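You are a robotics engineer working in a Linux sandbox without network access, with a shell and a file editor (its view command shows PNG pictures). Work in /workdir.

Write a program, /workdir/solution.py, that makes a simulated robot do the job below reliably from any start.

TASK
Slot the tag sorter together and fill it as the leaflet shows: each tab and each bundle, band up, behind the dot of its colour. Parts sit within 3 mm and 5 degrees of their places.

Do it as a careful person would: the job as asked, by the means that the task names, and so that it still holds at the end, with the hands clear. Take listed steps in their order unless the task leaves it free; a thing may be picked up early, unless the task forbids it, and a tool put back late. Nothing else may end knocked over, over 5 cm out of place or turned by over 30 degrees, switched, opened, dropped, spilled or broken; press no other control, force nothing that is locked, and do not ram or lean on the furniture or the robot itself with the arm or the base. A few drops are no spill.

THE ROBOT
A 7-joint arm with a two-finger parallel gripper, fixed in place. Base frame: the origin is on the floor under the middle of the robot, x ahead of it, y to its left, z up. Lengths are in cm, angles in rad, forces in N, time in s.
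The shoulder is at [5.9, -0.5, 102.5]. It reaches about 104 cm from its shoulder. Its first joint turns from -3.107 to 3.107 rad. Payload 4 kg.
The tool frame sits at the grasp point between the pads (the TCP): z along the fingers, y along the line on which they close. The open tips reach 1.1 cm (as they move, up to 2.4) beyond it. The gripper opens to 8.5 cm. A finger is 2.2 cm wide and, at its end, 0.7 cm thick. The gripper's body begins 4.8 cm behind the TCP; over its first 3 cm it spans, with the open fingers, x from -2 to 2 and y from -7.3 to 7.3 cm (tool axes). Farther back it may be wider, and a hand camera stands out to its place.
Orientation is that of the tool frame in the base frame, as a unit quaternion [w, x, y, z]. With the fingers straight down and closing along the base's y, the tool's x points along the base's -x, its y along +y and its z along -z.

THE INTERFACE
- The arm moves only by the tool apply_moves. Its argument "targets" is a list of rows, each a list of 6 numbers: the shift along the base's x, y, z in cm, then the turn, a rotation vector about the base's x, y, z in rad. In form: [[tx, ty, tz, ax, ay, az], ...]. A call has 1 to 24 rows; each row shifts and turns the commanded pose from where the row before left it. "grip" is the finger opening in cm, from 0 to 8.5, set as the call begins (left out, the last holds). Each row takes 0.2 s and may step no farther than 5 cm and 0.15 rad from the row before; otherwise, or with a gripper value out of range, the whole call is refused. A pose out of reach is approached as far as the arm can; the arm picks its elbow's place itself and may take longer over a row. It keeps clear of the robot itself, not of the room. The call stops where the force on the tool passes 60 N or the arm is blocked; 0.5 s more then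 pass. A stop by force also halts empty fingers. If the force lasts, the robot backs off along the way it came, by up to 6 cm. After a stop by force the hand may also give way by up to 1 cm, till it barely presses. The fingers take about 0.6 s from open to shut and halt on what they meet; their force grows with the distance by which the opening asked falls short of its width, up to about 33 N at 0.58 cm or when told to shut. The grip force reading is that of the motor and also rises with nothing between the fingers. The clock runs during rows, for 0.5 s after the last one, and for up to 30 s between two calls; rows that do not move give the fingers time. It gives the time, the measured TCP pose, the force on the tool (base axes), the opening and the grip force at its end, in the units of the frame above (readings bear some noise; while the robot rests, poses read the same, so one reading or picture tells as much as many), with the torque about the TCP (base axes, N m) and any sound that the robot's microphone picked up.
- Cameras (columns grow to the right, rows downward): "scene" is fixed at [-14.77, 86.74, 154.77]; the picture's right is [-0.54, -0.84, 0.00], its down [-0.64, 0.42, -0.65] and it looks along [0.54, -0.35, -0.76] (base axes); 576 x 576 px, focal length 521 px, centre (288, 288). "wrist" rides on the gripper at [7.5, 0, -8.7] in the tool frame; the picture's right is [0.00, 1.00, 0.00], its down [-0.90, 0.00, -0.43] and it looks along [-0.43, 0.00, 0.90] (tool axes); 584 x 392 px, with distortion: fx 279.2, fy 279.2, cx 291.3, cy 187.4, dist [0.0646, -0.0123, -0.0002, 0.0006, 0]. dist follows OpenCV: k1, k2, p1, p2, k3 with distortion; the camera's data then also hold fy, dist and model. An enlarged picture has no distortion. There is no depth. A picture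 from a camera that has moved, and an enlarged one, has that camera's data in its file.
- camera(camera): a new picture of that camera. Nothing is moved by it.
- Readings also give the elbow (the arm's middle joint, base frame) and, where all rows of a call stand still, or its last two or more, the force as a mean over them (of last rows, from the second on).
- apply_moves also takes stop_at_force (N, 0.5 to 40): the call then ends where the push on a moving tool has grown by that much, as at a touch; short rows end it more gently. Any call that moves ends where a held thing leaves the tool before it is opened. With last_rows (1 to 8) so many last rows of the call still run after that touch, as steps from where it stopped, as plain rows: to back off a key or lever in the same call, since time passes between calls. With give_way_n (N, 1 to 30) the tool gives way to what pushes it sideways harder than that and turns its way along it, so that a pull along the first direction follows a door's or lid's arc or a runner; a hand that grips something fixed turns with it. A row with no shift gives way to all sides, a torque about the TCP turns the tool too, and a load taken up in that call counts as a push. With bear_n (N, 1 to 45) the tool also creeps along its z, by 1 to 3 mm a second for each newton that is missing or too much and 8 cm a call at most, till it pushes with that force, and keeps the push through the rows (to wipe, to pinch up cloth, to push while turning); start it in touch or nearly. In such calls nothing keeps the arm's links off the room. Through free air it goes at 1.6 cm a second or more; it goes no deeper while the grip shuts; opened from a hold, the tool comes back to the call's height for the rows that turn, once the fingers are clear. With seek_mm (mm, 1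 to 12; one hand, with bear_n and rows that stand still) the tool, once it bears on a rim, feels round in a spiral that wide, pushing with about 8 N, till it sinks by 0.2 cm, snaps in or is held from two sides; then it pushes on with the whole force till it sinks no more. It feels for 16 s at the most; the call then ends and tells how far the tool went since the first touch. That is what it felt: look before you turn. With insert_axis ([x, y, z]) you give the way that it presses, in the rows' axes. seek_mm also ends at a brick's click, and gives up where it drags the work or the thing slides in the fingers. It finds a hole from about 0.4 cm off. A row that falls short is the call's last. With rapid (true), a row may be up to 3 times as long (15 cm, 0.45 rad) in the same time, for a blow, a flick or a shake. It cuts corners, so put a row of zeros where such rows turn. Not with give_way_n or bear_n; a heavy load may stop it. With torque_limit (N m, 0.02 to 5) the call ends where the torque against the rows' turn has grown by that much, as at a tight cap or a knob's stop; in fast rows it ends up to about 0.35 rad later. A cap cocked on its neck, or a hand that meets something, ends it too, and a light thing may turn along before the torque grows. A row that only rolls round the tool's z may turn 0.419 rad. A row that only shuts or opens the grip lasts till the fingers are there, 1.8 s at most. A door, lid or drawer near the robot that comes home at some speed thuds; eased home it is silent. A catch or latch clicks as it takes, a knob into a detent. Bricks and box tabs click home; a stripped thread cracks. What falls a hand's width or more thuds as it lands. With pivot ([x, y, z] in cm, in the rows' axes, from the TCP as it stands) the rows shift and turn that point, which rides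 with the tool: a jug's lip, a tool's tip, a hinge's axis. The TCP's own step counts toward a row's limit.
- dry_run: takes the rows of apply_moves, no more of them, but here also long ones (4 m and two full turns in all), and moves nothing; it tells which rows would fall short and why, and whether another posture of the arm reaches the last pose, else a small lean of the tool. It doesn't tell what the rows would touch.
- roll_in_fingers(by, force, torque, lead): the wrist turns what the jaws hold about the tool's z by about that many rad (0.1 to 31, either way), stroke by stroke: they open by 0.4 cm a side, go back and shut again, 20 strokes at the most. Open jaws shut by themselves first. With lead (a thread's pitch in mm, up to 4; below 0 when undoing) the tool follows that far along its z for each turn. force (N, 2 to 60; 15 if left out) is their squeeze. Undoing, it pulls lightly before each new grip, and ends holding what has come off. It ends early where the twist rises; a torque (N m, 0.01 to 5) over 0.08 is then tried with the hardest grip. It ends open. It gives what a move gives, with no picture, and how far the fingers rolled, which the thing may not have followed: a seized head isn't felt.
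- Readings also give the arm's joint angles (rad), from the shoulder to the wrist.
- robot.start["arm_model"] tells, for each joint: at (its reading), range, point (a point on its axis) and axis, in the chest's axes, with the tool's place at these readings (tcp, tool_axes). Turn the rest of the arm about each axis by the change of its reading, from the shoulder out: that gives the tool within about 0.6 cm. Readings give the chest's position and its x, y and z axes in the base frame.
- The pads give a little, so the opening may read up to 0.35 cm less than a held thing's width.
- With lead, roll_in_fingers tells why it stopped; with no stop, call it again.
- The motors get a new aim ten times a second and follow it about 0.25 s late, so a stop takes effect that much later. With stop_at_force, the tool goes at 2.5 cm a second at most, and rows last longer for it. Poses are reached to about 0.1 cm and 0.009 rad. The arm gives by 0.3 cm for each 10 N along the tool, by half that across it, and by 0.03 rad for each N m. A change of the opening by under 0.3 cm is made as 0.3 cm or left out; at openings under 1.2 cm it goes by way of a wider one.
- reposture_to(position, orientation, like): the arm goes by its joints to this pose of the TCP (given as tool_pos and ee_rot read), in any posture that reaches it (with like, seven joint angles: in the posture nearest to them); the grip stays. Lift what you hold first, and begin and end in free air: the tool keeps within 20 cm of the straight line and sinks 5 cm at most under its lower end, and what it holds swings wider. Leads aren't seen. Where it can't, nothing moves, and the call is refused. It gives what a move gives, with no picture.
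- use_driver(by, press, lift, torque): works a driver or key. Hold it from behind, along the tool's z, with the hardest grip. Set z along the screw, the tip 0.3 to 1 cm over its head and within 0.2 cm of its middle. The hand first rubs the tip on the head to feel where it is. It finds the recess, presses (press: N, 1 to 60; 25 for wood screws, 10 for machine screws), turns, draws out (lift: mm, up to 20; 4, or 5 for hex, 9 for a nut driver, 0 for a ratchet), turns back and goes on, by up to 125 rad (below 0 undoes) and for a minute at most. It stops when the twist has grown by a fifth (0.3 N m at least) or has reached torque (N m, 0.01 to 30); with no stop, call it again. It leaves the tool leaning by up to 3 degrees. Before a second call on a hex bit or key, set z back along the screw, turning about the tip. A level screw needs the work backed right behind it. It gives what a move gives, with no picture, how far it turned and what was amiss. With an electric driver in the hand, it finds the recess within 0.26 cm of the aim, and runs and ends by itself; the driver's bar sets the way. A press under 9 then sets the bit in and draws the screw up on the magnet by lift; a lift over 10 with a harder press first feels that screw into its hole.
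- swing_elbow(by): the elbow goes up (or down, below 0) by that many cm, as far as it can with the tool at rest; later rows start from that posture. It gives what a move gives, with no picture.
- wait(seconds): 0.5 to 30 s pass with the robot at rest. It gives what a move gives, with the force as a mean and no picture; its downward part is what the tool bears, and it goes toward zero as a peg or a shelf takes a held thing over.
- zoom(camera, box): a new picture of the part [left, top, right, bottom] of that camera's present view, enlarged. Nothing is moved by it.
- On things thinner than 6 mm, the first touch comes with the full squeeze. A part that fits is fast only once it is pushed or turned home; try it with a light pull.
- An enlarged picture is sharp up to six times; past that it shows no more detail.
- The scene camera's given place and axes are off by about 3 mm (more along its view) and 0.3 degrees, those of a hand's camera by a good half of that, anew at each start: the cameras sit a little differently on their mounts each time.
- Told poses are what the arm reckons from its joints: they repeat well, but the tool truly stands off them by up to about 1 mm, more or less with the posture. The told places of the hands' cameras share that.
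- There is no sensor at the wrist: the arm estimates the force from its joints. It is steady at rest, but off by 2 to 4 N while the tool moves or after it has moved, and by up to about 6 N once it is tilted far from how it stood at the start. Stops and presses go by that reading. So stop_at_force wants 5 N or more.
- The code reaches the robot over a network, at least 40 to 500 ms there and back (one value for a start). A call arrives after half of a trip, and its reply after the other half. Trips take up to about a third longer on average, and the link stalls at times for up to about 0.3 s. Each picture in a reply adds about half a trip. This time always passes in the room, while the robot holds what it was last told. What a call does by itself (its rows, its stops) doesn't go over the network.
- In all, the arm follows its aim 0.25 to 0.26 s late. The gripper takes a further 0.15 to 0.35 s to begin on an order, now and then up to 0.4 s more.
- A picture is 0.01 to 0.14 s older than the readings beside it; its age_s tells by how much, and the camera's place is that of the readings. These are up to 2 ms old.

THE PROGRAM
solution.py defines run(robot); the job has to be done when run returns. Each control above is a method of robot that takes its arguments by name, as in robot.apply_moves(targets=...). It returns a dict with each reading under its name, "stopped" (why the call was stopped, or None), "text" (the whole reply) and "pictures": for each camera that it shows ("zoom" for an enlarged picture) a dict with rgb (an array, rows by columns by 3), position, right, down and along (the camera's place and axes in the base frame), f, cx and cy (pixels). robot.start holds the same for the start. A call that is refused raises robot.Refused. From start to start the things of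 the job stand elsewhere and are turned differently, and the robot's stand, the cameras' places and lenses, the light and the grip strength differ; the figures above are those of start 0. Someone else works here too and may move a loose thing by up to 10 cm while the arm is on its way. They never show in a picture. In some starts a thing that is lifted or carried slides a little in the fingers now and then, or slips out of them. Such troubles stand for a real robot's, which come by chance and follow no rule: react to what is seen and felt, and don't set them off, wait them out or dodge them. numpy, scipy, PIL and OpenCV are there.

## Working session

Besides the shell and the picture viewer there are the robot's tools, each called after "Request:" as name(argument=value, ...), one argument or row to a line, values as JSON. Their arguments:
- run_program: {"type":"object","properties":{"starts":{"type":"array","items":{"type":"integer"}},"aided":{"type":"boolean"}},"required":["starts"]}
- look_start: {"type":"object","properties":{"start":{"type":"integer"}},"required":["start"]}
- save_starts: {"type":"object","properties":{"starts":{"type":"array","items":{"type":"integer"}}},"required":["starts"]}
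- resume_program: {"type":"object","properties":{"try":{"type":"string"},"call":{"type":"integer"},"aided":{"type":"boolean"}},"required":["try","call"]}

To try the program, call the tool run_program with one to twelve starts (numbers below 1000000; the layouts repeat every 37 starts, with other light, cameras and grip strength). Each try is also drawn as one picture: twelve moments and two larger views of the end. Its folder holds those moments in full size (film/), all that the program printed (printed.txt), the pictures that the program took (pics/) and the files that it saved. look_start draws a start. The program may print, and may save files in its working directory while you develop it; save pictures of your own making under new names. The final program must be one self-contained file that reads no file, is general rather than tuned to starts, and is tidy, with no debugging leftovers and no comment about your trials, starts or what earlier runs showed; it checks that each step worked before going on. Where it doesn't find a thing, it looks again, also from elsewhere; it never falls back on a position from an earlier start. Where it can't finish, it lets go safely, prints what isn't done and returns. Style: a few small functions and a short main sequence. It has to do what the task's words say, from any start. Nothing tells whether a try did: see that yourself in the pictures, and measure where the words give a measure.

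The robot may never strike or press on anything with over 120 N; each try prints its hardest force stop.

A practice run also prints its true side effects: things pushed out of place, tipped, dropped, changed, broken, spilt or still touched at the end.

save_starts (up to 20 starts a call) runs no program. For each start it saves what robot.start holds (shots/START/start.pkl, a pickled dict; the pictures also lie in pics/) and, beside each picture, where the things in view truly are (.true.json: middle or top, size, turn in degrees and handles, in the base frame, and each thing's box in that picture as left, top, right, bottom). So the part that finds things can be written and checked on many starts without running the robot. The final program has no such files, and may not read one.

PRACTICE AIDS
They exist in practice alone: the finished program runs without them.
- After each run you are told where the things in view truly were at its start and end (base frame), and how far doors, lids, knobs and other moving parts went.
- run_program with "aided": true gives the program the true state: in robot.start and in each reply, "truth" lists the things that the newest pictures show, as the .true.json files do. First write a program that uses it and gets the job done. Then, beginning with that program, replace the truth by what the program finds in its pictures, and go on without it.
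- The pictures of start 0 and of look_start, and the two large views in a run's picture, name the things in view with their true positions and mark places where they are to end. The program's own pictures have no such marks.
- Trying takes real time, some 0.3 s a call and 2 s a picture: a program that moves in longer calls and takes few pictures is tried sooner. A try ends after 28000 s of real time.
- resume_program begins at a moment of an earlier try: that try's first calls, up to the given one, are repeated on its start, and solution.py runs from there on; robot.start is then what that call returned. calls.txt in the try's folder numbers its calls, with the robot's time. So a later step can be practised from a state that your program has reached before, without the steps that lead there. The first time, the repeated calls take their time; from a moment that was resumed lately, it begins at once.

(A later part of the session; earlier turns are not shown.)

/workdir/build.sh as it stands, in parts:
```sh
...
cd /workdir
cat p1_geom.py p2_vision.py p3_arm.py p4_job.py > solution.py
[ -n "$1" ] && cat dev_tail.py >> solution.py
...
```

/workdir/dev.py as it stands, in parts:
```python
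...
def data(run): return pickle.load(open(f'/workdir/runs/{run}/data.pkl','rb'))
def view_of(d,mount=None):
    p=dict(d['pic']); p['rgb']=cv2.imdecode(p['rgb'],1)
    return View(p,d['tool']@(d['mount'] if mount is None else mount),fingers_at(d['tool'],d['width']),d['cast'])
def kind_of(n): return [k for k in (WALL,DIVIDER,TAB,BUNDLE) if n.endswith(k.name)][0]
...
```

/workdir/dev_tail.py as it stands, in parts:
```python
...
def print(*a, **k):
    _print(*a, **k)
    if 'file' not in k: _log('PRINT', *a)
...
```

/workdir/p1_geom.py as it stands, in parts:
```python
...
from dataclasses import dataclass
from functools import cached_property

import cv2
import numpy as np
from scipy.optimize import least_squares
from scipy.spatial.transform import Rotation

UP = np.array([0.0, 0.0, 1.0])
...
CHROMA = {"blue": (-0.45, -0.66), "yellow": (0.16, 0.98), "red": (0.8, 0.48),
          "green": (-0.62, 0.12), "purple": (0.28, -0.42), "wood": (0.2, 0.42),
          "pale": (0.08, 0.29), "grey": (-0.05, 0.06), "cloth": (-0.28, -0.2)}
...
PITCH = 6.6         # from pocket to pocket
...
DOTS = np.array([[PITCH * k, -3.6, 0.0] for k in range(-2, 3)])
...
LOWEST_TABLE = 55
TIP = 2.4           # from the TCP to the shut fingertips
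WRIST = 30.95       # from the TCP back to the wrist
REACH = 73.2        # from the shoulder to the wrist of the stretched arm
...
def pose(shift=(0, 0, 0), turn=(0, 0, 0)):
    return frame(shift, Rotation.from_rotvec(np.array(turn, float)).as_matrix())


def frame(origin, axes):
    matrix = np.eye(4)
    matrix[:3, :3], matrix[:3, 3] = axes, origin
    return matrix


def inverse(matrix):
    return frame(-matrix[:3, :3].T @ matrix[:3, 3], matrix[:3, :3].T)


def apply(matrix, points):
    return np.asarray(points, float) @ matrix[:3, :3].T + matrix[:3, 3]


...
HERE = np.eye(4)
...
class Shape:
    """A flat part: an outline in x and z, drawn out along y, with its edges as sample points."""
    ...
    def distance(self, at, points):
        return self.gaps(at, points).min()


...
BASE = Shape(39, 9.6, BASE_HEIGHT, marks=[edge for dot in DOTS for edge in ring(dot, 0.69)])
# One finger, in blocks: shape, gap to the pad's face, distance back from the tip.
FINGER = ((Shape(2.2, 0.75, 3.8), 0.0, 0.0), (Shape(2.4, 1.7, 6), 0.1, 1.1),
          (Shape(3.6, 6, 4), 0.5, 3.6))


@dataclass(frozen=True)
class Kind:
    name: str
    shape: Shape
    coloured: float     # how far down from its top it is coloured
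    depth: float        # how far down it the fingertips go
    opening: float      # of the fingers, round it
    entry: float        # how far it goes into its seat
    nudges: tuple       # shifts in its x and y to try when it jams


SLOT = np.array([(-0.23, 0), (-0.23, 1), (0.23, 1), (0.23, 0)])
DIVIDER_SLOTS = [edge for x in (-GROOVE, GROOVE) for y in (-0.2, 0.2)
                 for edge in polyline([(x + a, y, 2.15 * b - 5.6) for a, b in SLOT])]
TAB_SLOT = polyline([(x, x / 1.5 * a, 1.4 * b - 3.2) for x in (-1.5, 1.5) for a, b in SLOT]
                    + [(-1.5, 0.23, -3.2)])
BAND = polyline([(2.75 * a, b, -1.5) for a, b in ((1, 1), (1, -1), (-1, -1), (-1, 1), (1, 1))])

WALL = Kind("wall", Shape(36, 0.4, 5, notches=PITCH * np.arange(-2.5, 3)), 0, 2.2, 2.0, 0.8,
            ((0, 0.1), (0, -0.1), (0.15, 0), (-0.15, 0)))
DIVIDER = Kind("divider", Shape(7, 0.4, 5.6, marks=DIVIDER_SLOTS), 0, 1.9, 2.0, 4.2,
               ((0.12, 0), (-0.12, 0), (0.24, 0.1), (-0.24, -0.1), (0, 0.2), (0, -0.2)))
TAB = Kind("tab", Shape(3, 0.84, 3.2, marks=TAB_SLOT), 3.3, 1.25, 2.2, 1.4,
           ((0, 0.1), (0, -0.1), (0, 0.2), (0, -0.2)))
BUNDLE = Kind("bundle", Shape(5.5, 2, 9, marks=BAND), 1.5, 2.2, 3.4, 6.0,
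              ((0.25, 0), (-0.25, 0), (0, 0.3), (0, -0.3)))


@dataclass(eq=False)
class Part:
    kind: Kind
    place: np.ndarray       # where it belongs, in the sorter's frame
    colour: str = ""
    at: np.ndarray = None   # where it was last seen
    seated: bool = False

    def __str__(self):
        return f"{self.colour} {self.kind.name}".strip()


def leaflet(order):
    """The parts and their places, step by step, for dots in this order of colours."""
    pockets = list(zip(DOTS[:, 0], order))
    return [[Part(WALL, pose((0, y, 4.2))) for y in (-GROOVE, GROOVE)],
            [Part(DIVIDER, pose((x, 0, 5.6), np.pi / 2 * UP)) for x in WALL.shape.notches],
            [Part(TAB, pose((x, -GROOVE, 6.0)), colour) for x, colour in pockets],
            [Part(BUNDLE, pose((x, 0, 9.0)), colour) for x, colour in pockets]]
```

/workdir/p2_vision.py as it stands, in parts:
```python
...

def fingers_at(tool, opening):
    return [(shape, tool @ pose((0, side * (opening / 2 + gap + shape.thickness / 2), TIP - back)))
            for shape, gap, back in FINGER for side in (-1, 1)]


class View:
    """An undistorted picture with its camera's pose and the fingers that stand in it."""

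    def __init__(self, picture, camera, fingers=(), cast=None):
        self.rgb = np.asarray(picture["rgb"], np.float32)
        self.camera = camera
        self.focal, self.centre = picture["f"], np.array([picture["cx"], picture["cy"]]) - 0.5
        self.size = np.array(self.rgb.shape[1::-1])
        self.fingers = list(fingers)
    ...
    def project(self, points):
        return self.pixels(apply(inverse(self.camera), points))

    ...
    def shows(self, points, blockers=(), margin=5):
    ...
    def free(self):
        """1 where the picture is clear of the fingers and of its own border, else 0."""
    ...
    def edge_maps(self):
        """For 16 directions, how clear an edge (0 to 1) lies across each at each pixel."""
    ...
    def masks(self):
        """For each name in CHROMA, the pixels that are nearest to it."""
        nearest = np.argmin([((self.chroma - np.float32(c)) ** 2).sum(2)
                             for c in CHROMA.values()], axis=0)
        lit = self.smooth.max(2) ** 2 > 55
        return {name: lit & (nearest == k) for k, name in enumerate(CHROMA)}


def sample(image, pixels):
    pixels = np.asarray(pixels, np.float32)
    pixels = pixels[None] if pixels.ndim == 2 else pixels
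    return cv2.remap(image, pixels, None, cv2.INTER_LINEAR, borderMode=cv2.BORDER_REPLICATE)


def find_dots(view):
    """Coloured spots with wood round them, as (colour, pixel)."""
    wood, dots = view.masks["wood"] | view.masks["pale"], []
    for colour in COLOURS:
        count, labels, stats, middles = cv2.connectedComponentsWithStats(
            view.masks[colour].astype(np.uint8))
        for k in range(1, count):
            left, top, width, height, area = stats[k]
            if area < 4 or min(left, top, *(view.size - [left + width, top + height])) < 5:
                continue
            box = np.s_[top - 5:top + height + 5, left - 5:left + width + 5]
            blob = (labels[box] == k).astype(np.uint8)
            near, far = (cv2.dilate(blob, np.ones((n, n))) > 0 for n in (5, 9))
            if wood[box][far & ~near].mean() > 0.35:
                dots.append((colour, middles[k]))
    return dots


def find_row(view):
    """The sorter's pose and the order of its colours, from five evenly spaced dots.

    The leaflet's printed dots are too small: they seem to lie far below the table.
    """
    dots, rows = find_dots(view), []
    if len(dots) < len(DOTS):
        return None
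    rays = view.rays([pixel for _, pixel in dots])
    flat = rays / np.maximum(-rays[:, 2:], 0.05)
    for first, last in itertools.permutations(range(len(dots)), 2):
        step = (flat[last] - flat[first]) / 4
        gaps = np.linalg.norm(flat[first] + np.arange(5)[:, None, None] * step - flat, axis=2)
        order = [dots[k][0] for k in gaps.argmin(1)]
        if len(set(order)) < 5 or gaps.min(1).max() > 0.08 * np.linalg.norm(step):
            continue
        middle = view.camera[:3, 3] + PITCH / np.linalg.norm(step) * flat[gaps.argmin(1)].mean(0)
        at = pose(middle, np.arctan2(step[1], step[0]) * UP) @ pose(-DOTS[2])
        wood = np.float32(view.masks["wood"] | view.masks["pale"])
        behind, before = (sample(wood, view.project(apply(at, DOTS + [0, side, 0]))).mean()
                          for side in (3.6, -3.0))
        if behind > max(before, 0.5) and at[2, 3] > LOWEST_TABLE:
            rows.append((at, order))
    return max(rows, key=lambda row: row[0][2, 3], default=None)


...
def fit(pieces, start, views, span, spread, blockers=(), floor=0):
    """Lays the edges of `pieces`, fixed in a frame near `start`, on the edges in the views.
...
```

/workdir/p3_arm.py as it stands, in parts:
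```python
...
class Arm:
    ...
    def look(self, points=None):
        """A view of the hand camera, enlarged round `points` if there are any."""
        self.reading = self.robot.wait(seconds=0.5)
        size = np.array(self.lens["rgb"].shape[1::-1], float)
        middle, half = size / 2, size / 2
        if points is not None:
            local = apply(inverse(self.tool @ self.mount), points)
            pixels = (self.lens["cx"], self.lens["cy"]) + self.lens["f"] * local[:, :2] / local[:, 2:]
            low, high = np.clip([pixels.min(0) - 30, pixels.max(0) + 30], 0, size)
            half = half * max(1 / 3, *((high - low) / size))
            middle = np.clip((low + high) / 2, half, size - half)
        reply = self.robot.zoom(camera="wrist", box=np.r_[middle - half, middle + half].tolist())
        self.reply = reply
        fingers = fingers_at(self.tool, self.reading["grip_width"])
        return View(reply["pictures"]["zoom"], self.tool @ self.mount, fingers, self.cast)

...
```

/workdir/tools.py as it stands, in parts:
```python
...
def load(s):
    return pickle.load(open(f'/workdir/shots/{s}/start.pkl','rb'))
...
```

View /workdir/tmp/m1.png

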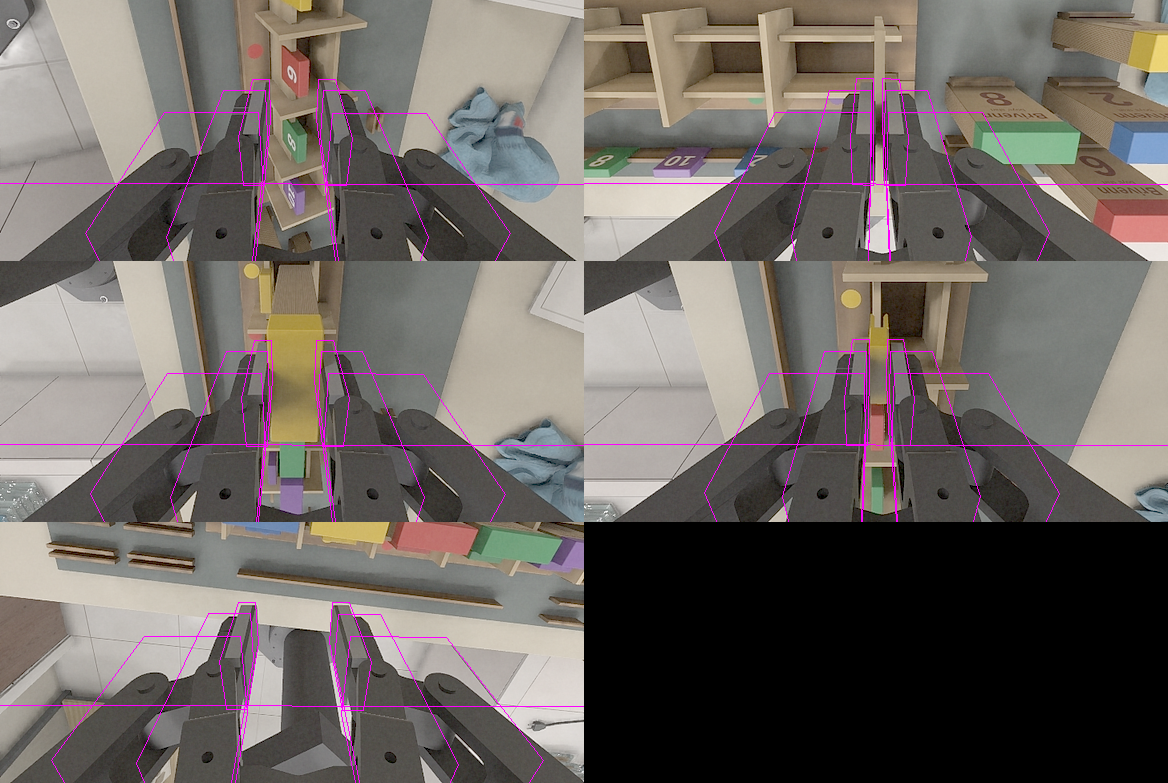

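```bash
cd /workdir && python3 - <<'E'
import re
s=open('p1_geom.py').read()
s=s.replace("from functools import cached_property","from functools import cached_property, lru_cache")
s=s.replace("import numpy as np\nfrom scipy.optimize","import numpy as np\nfrom scipy.ndimage import gaussian_filter\nfrom scipy.optimize")
s=s.replace('''TIP = 2.4           # from the TCP to the shut fingertips
''','''CELL = 0.2          # of the grid on which a fallen part is looked for
TIP = 2.4           # from the TCP to the shut fingertips
WIDEST = 7.2        # that the fingers can take
''')
s=s.replace('''# One finger, in blocks: shape, gap to the pad's face, distance back from the tip.
FINGER = ((Shape(2.2, 0.75, 3.8), 0.0, 0.0), (Shape(2.4, 1.7, 6), 0.1, 1.1),
          (Shape(3.6, 6, 4), 0.5, 3.6))
''','''# One finger, in blocks: shape, gap to the pad's face, distance back from the tip.
FINGER = ((Shape(2.2, 0.75, 3.8), 0.0, 0.0), (Shape(2.4, 1.7, 6), 0.1, 1.1),
          (Shape(3.4, 3.1, 4), 0.1, 3.4))
# The palm, the wrist and the camera: shape, and the middle of its front in the tool's frame.
PALM = (Shape(4, 14, 4), (0, 0, -4.0))
WRIST_BLOCKS = ((Shape(8.8, 8.8, 20), (0, 0, -7.8)), (Shape(8, 11, 4), (6, 0, -7.4)))
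PAD = np.array([(x, 0, -z) for x in np.arange(-1.05, 1.1, 0.1) for z in np.arange(0.05, 3, 0.1)])


def tip_at(opening):
    """How far the fingertips reach beyond the TCP: they draw back as they open."""
    return TIP - 1.3 * ((opening - 1) / 7.5) ** 2


def gripper_at(tool, opening):
    """The fingers and the palm, as (shape, pose)."""
    return [(shape, tool @ pose((0, side * (opening / 2 + gap + shape.thickness / 2),
                                 tip_at(opening) - back)))
            for shape, gap, back in FINGER for side in (-1, 1)] + [(PALM[0], tool @ pose(PALM[1]))]


def hand_at(tool, opening):
    return gripper_at(tool, opening) + [(shape, tool @ pose(at)) for shape, at in WRIST_BLOCKS]


def bottom(blocks):
    return min(apply(at, shape.corners)[:, 2].min() for shape, at in blocks)


def room(blocks, others):
    """How near two lists of (shape, pose) come to each other; below zero where they overlap."""
    def reach(these, those):
        points = np.vstack([apply(at, shape.points) for shape, at in those])
        return min(shape.distance(at, points) for shape, at in these)

    return min(reach(blocks, others), reach(others, blocks))
''')
s=s.replace('''    shape: Shape
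    coloured: float ''','''    shape: Shape
    stand: Shape        # the rack or rail that it waits in
    coloured: float ''')
a=s.index('WALL = Kind('); b=s.index('@dataclass(eq=False)')
s=s[:a]+'''WALL = Kind("wall", Shape(36, 0.4, 5, notches=PITCH * np.arange(-2.5, 3)), Shape(29, 1.4, 1.2),
            coloured=0, depth=2.2, opening=2.0, entry=0.8,
            nudges=((0, 0.1), (0, -0.1), (0.15, 0), (-0.15, 0)))
DIVIDER = Kind("divider", Shape(7, 0.4, 5.6, marks=DIVIDER_SLOTS), Shape(7, 1.4, 1.2),
               coloured=0, depth=1.9, opening=2.0, entry=4.2,
               nudges=((0.12, 0), (-0.12, 0), (0.24, 0.1), (-0.24, -0.1), (0, 0.2), (0, -0.2)))
TAB = Kind("tab", Shape(3, 0.84, 3.2, marks=TAB_SLOT), Shape(15, 0.4, 1.8),
           coloured=3.3, depth=1.6, opening=2.2, entry=1.4,
           nudges=((0, 0.1), (0, -0.1), (0, 0.2), (0, -0.2)))
BUNDLE = Kind("bundle", Shape(5.5, 2, 9, marks=BAND), Shape(5.5, 2.9, 1.6),
              coloured=1.5, depth=2.2, opening=3.4, entry=6.0,
              nudges=((0.25, 0), (-0.25, 0), (0, 0.3), (0, -0.3)))


'''+s[b:]
s=s.replace('''    at: np.ndarray = None   # where it was last seen
''','''    at: np.ndarray = None   # where it was last seen
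    near: np.ndarray = None     # a point near which it has fallen or been put down
''')
s=s.replace('''def leaflet(order):''','''@dataclass
class Grasp:
    hold: np.ndarray    # the part's pose in the tool's frame
    width: float        # of the part between the pads
    opening: float


@lru_cache
def pinches(shape):
    """All ways to hold the shape between the pads, as (area that they touch, grasp)."""
    found = []
    for axis, side, angle in itertools.product(range(3), (0, np.pi), np.arange(24) * np.pi / 12):
        width = 2 * shape.half[axis]
        turned = (pose(turn=(0, angle, 0)) @ pose(turn=side * UP)
                  @ frame(0, np.roll(np.eye(3), 1 - axis, 0)) @ pose(-shape.foot / 2))
        for x, z in itertools.product(range(-3, 4), np.arange(-2.4, 3.7, 0.2)):
            hold = pose((x, 0, tip_at(width) + z)) @ turned
            area = (shape.gaps(hold, PAD + tip_at(width) * UP) < 0).sum() / 100
            if width < WIDEST and area > 0.08 and apply(hold, shape.corners)[:, 2].min() > -3.4:
                found.append((area, Grasp(hold, width, width + 1)))
    return found


def leaflet(order):''')
open('p1_geom.py','w').write(s)

s=open('p2_vision.py').read()
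a=s.index('def fingers_at'); b=s.index('class View:')
s=s[:a]+s[b:]
s=s.replace('''        return {name: lit & (nearest == k) for k, name in enumerate(CHROMA)}
''','''        return {name: lit & (nearest == k) for k, name in enumerate(CHROMA)}

    def mask(self, colour=""):
        """1 where the picture shows that colour, or without one bare wood, else 0."""
        return np.float32(self.masks[colour] if colour else self.masks["wood"] | self.masks["pale"])
''')
s=s.replace('''    wood, dots = view.masks["wood"] | view.masks["pale"], []''','''    wood, dots = view.mask(), []''')
s=s.replace('''        wood = np.float32(view.masks["wood"] | view.masks["pale"])
        behind, before = (sample(wood, view.project(apply(at, DOTS + [0, side, 0]))).mean()''','''        behind, before = (sample(view.mask(), view.project(apply(at, DOTS + [0, side, 0]))).mean()''')
s+='''

def evidence(part, views, grid, solids):
    """How well each point of the grid suits an edge of the part, its wood and its colour."""
    total = 0
    for view in views:
        layers = np.dstack([view.edge_maps.max(0), view.mask(), view.mask(part.colour), view.free])
        layers = cv2.GaussianBlur(layers, (0, 0), 0.7) * view.free[..., None]
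        total = total + sample(layers, view.project(grid.reshape(-1, *grid.shape[2:])))
    total = total.reshape(*grid.shape[:3], 4).transpose(3, 0, 1, 2)
    edges, wood, colour = (total[:3] / np.maximum(total[3], 3)) ** 2
    gaps = grid[..., 2] - grid[0, 0, 0, 2] - 0.3
    for shape, at in solids:
        if shape.distance(at, grid[::8, ::8, ::8]) < 3:
            gaps = np.minimum(gaps, shape.gaps(at, grid))
    edges = 2 * edges * (gaps > 0.2)
    marks = np.stack([edges + gaussian_filter(edges, 1.5), wood, colour])
    marks += 4 * np.minimum(gaps + 0.1, 0)
    marks[:, [0, -1]] = marks[:, :, [0, -1]] = marks[..., -1] = 0
    return marks


def swarm(part, marks, rng):
    """Poses in the grid of `marks`, likeliest first: random ones climb, and the worst drop out."""
    shape = part.kind.shape
    rim = shape.points[::len(shape.points) // 48]
    body = rng.uniform(-0.9, 0.9, (32, 3)) * shape.half + shape.foot / 2
    points = np.float32(np.vstack([rim, body]) - shape.foot / 2) / CELL
    layer = np.r_[np.zeros(len(rim), int), 1 + (body[:, 2] > -part.kind.coloured)]

    def score(middles, turns):
        cells = middles[:, None] + points @ np.float32(turns.as_matrix()).transpose(0, 2, 1)
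        cells = np.clip(np.int32(cells + 0.5), 0, np.array(marks.shape[1:]) - 1)
        return marks[(layer, *cells.transpose(2, 0, 1))] @ (1 / np.bincount(layer)[layer])

    seeds = np.argwhere(marks[np.bincount(layer[len(rim):]).argmax()] > 0.6)
    if not len(seeds):
        return []
    middles, turns = rng.choice(seeds, 40000), Rotation.from_quat(rng.normal(size=(40000, 4)))
    scores = score(middles, turns)
    for _ in range(120):
        shift, turn = rng.normal(size=(2, *middles.shape)) * rng.choice([1, 0.4, 0.15], (len(middles), 1))
        moved = middles + shift / CELL, Rotation.from_rotvec(0.35 * turn) * turns
        both = np.stack([scores, score(*moved)])
        best = np.argsort(-both.max(0))[:max(int(0.93 * len(scores)), 1500)]
        which = both.argmax(0)[best], best
        middles, scores = np.stack([middles, moved[0]])[which], both[which]
        turns = Rotation.from_quat(np.stack([turns.as_quat(), moved[1].as_quat()])[which])
    return [frame(CELL * middle, axes) @ pose(-shape.foot / 2)
            for middle, axes in zip(middles, turns.as_matrix())]


def colour_share(part, at, views, solids):
    """How much of the part, were it at `at`, would be seen in its own colours."""
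    shape, hits = part.kind.shape, [0]
    spots = itertools.product((-0.8, -0.3, 0.3, 0.8), (-0.6, 0.6), np.linspace(-0.85, 0.85, 8))
    body = np.array(list(spots)) * shape.half + shape.foot / 2
    for view in views:
        pixels = view.project(apply(at, body))
        colour, wood = (sample(view.mask(name), pixels)[0] for name in (part.colour, ""))
        suits = np.where(body[:, 2] > -part.kind.coloured, colour, np.maximum(colour, wood))
        hits += list(suits[view.shows(apply(at, body), solids)])
    return np.mean(hits)


def best_fits(part, guesses, views, solids, flips=False):
    """The guesses laid on the edges, as (quality, pose), the best first.

    With `flips`, each is also tried with every other end of the part as its top.
    """
    shape, fits = part.kind.shape, []
    middle, turn = pose(shape.foot / 2), 0.15 / shape.half.max()
    quarters = (0,) if not flips else range(4) if abs(shape.length - shape.height) < 1 else (0, 2)
    for guess, quarter in itertools.product(guesses, quarters):
        guess = guess @ middle @ pose(turn=(0, quarter * np.pi / 2, 0)) @ inverse(middle)
        at, quality = fit([(shape, HERE)], guess, views, (0.15, 0.15, 0.15, turn, turn, turn),
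                          (1, 1, 1, 0.3, 0.3, 0.3), solids)
        fits.append((quality - max(0.8 - colour_share(part, at, views, solids), 0) / 2, at))
    return sorted(fits, key=lambda item: -item[0])


def find_fallen(part, views, point, solids, rng):
    """The best fits of the part, lying any way round, within 13 cm of a point on the mat."""
    corner = point - (13, 13, 0.5)
    grid = corner + CELL * np.indices((130, 130, 56)).transpose(1, 2, 3, 0)
    shape, guesses = part.kind.shape, []
    for at in swarm(part, evidence(part, views, grid, solids), rng):
        at = pose(corner) @ at
        if len(guesses) < 25 and all(shape.gaps(other, apply(at, shape.corners)).max() > 0.6
                                     for other in guesses):
            guesses.append(at)
    guesses = [at for _, at in best_fits(part, guesses, views, solids)[:3]]
    return best_fits(part, guesses, views, solids, flips=True)
'''
open('p2_vision.py','w').write(s)
E
sed -i 's/fingers_at/gripper_at/' dev.py p3_arm.py
cat > tmp/d10.py <<'E'
__name__='x'; exec(open('dev.py').read())
cases=pickle.load(open('tmp/cases.pkl','rb')); cache={}; P=pickle.load(open('tmp/poses.pkl','rb'))
def case(k):
    r,i,name=cases[k]
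    if r not in cache: cache.clear(); cache[r]=data(r)
    D=cache[r]; d=D[i]; views=[view_of(x) for x in D[i-5:i+1]]; kind=kind_of(name); colour=name.split()[0] if ' ' in name else ''
    solids=[(BASE,d['sorter'])]+[(kind_of(n).shape,at) for n,at,se in d['parts'] if at is not None]
    return Part(kind,HERE,colour),views,d['point']-1.8*UP,solids
if sys.argv[1]=='real':
  for k in map(int,sys.argv[2:]):
    part,views,c,solids=case(k); t=time.process_time(); sh=part.kind.shape
    R=find_fallen(part,views,c,solids,np.random.default_rng(1)); at=R[0][1]
    print(k,part,'%.0fs'%(time.process_time()-t),np.array([q for q,_ in R[:7]]),'err',(apply(at,sh.foot/2)-apply(P[k],sh.foot/2)),'z.z %.2f'%(at[:3,2]@P[k][:3,2]),flush=True)
if sys.argv[1]=='phantom':
  for k in map(int,sys.argv[2:]):
    part,views,c,solids=case(k); sh=part.kind.shape
    solids=solids+[(sh,P[k])]+[(kind_of(cases[j][2]).shape,P[j]) for j in range(k) if cases[j][0]==cases[k][0]]
    R=find_fallen(part,views,c,solids,np.random.default_rng(1))
    print('phantom',k,part,np.array([q for q,_ in R[:4]]),'depth %.2f'%min(s.distance(a,[apply(R[0][1],sh.foot/2)]) for s,a in solids) if R else '',flush=True)
E
export OMP_NUM_THREADS=1 OPENBLAS_NUM_THREADS=1
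(python3 tmp/d10.py real $(seq 0 21) > tmp/o1.txt 2>&1 &  python3 tmp/d10.py phantom $(seq 0 21) > tmp/o2.txt 2>&1; wait); cat tmp/o1.txt tmp/o2.txt
```

```text
0 divider 14s [0.88 0.78 0.77 0.75 0.69 0.67] err [-0.03 -0.04 -0.05] z.z 1.00
1 divider 11s [0.92 0.92 0.91 0.79 0.79 0.79] err [-3.12 -5.78 -2.01] z.z -0.52
2 divider 12s [0.95 0.92 0.91 0.91 0.81 0.8 ] err [-0.  0.  0.] z.z 1.00
3 divider 19s [0.95 0.94 0.86 0.86 0.85 0.82] err [-0. -0. -0.] z.z 1.00
4 divider 9s [0.94 0.93 0.92 0.8  0.8  0.8 ] err [ 0. -0.  0.] z.z 1.00
5 divider 10s [0.93 0.93 0.92 0.73 0.73 0.72] err [0.   0.01 0.  ] z.z 1.00
6 divider 15s [0.89 0.89 0.81 0.81 0.8  0.69] err [ 0.  0. -0.] z.z 1.00
7 divider 9s [0.91 0.91 0.9  0.77 0.76 0.75] err [-3.24 -7.57 -0.04] z.z -0.02
8 blue tab 10s [0.89 0.89 0.89 0.89 0.88 0.88 0.79] err [ 0. -0.  0.] z.z 1.00
9 green bundle 15s [0.97 0.97 0.97 0.96 0.96 0.95] err [ 0.  0. -0.] z.z 1.00
10 yellow bundle 16s [0.94 0.94 0.93 0.92 0.91 0.91] err [ 0. -0.  0.] z.z 1.00
11 divider 19s [0.91 0.91 0.91 0.81 0.81 0.81] err [-0.  0. -0.] z.z 1.00
12 divider 9s [0.95 0.94 0.94 0.79 0.79 0.79] err [0.01 0.   0.  ] z.z 1.00
13 divider 10s [0.9  0.89 0.89 0.75 0.75 0.74] err [ 0. -0. -0.] z.z 1.00
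14 purple tab 16s [0.87 0.86 0.86 0.72 0.72 0.71 0.71] err [-0.    0.01 -0.  ] z.z 1.00
15 yellow tab 15s [0.96 0.96 0.95 0.81 0.8  0.8  0.8 ] err [-0.01  0.02 -0.01] z.z 1.00
16 green bundle 13s [0.94 0.94 0.94 0.87 0.87 0.87] err [ 0.  0. -0.] z.z 1.00
17 divider 16s [0.92 0.92 0.91 0.82 0.82 0.82] err [-0. -0.  0.] z.z 1.00
18 divider 11s [0.89 0.89 0.89 0.76 0.76 0.75] err [ 0. -0. -0.] z.z 1.00
19 red tab 18s [0.92 0.92 0.91 0.78 0.78 0.78 0.77] err [ 0.  0. -0.] z.z 1.00
20 yellow tab 18s [0.97 0.97 0.96 0.82 0.82 0.82 0.8 ] err [0. 0. 0.] z.z 1.00
21 yellow bundle 17s [0.94 0.94 0.93 0.93 0.93 0.93] err [ 0. -0. -0.] z.z 1.00
phantom 0 divider [0.74 0.74 0.74 0.73] depth -0.18
phantom 1 divider [0.92 0.92 0.91 0.8 ] depth 3.86
phantom 2 divider [0.92 0.92 0.91 0.81] depth 3.84
phantom 3 divider [0.87 0.82 0.73 0.72] depth -0.07
phantom 4 divider [0.9  0.89 0.88 0.72] depth 3.43
phantom 5 divider [0.72 0.7  0.69 0.65] depth -0.04
phantom 6 divider [0.71 0.7  0.69 0.69] depth 2.39
phantom 7 divider [0.81 0.76 0.53 0.52] depth -0.07
phantom 8 blue tab [0.72 0.7  0.68 0.66] depth -0.29
phantom 9 green bundle [0.55 0.54 0.53 0.51] depth 0.30
phantom 10 yellow bundle [0.45 0.45 0.45 0.43] depth 1.61
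phantom 11 divider [0.72 0.71 0.71 0.7 ] depth 1.15
phantom 12 divider [0.79 0.77 0.76 0.63] depth -0.02
phantom 13 divider [0.91 0.91 0.9  0.83] depth 2.51
phantom 14 purple tab [0.51 0.51 0.51 0.51] depth -0.09
phantom 15 yellow tab [0.65 0.62 0.59 0.57] depth -0.02
phantom 16 green bundle [0.57 0.55 0.52 0.51] depth 0.28
phantom 17 divider [0.81 0.77 0.73 0.67] depth -0.02
phantom 18 divider [0.48 0.48 0.47 0.35] depth -0.19
phantom 19 red tab [0.55 0.54 0.54 0.54] depth -0.22
phantom 20 yellow tab [0.57 0.56 0.54 0.53] depth -0.04
phantom 21 yellow bundle [0.46 0.45 0.45 0.43] depth 2.81
```

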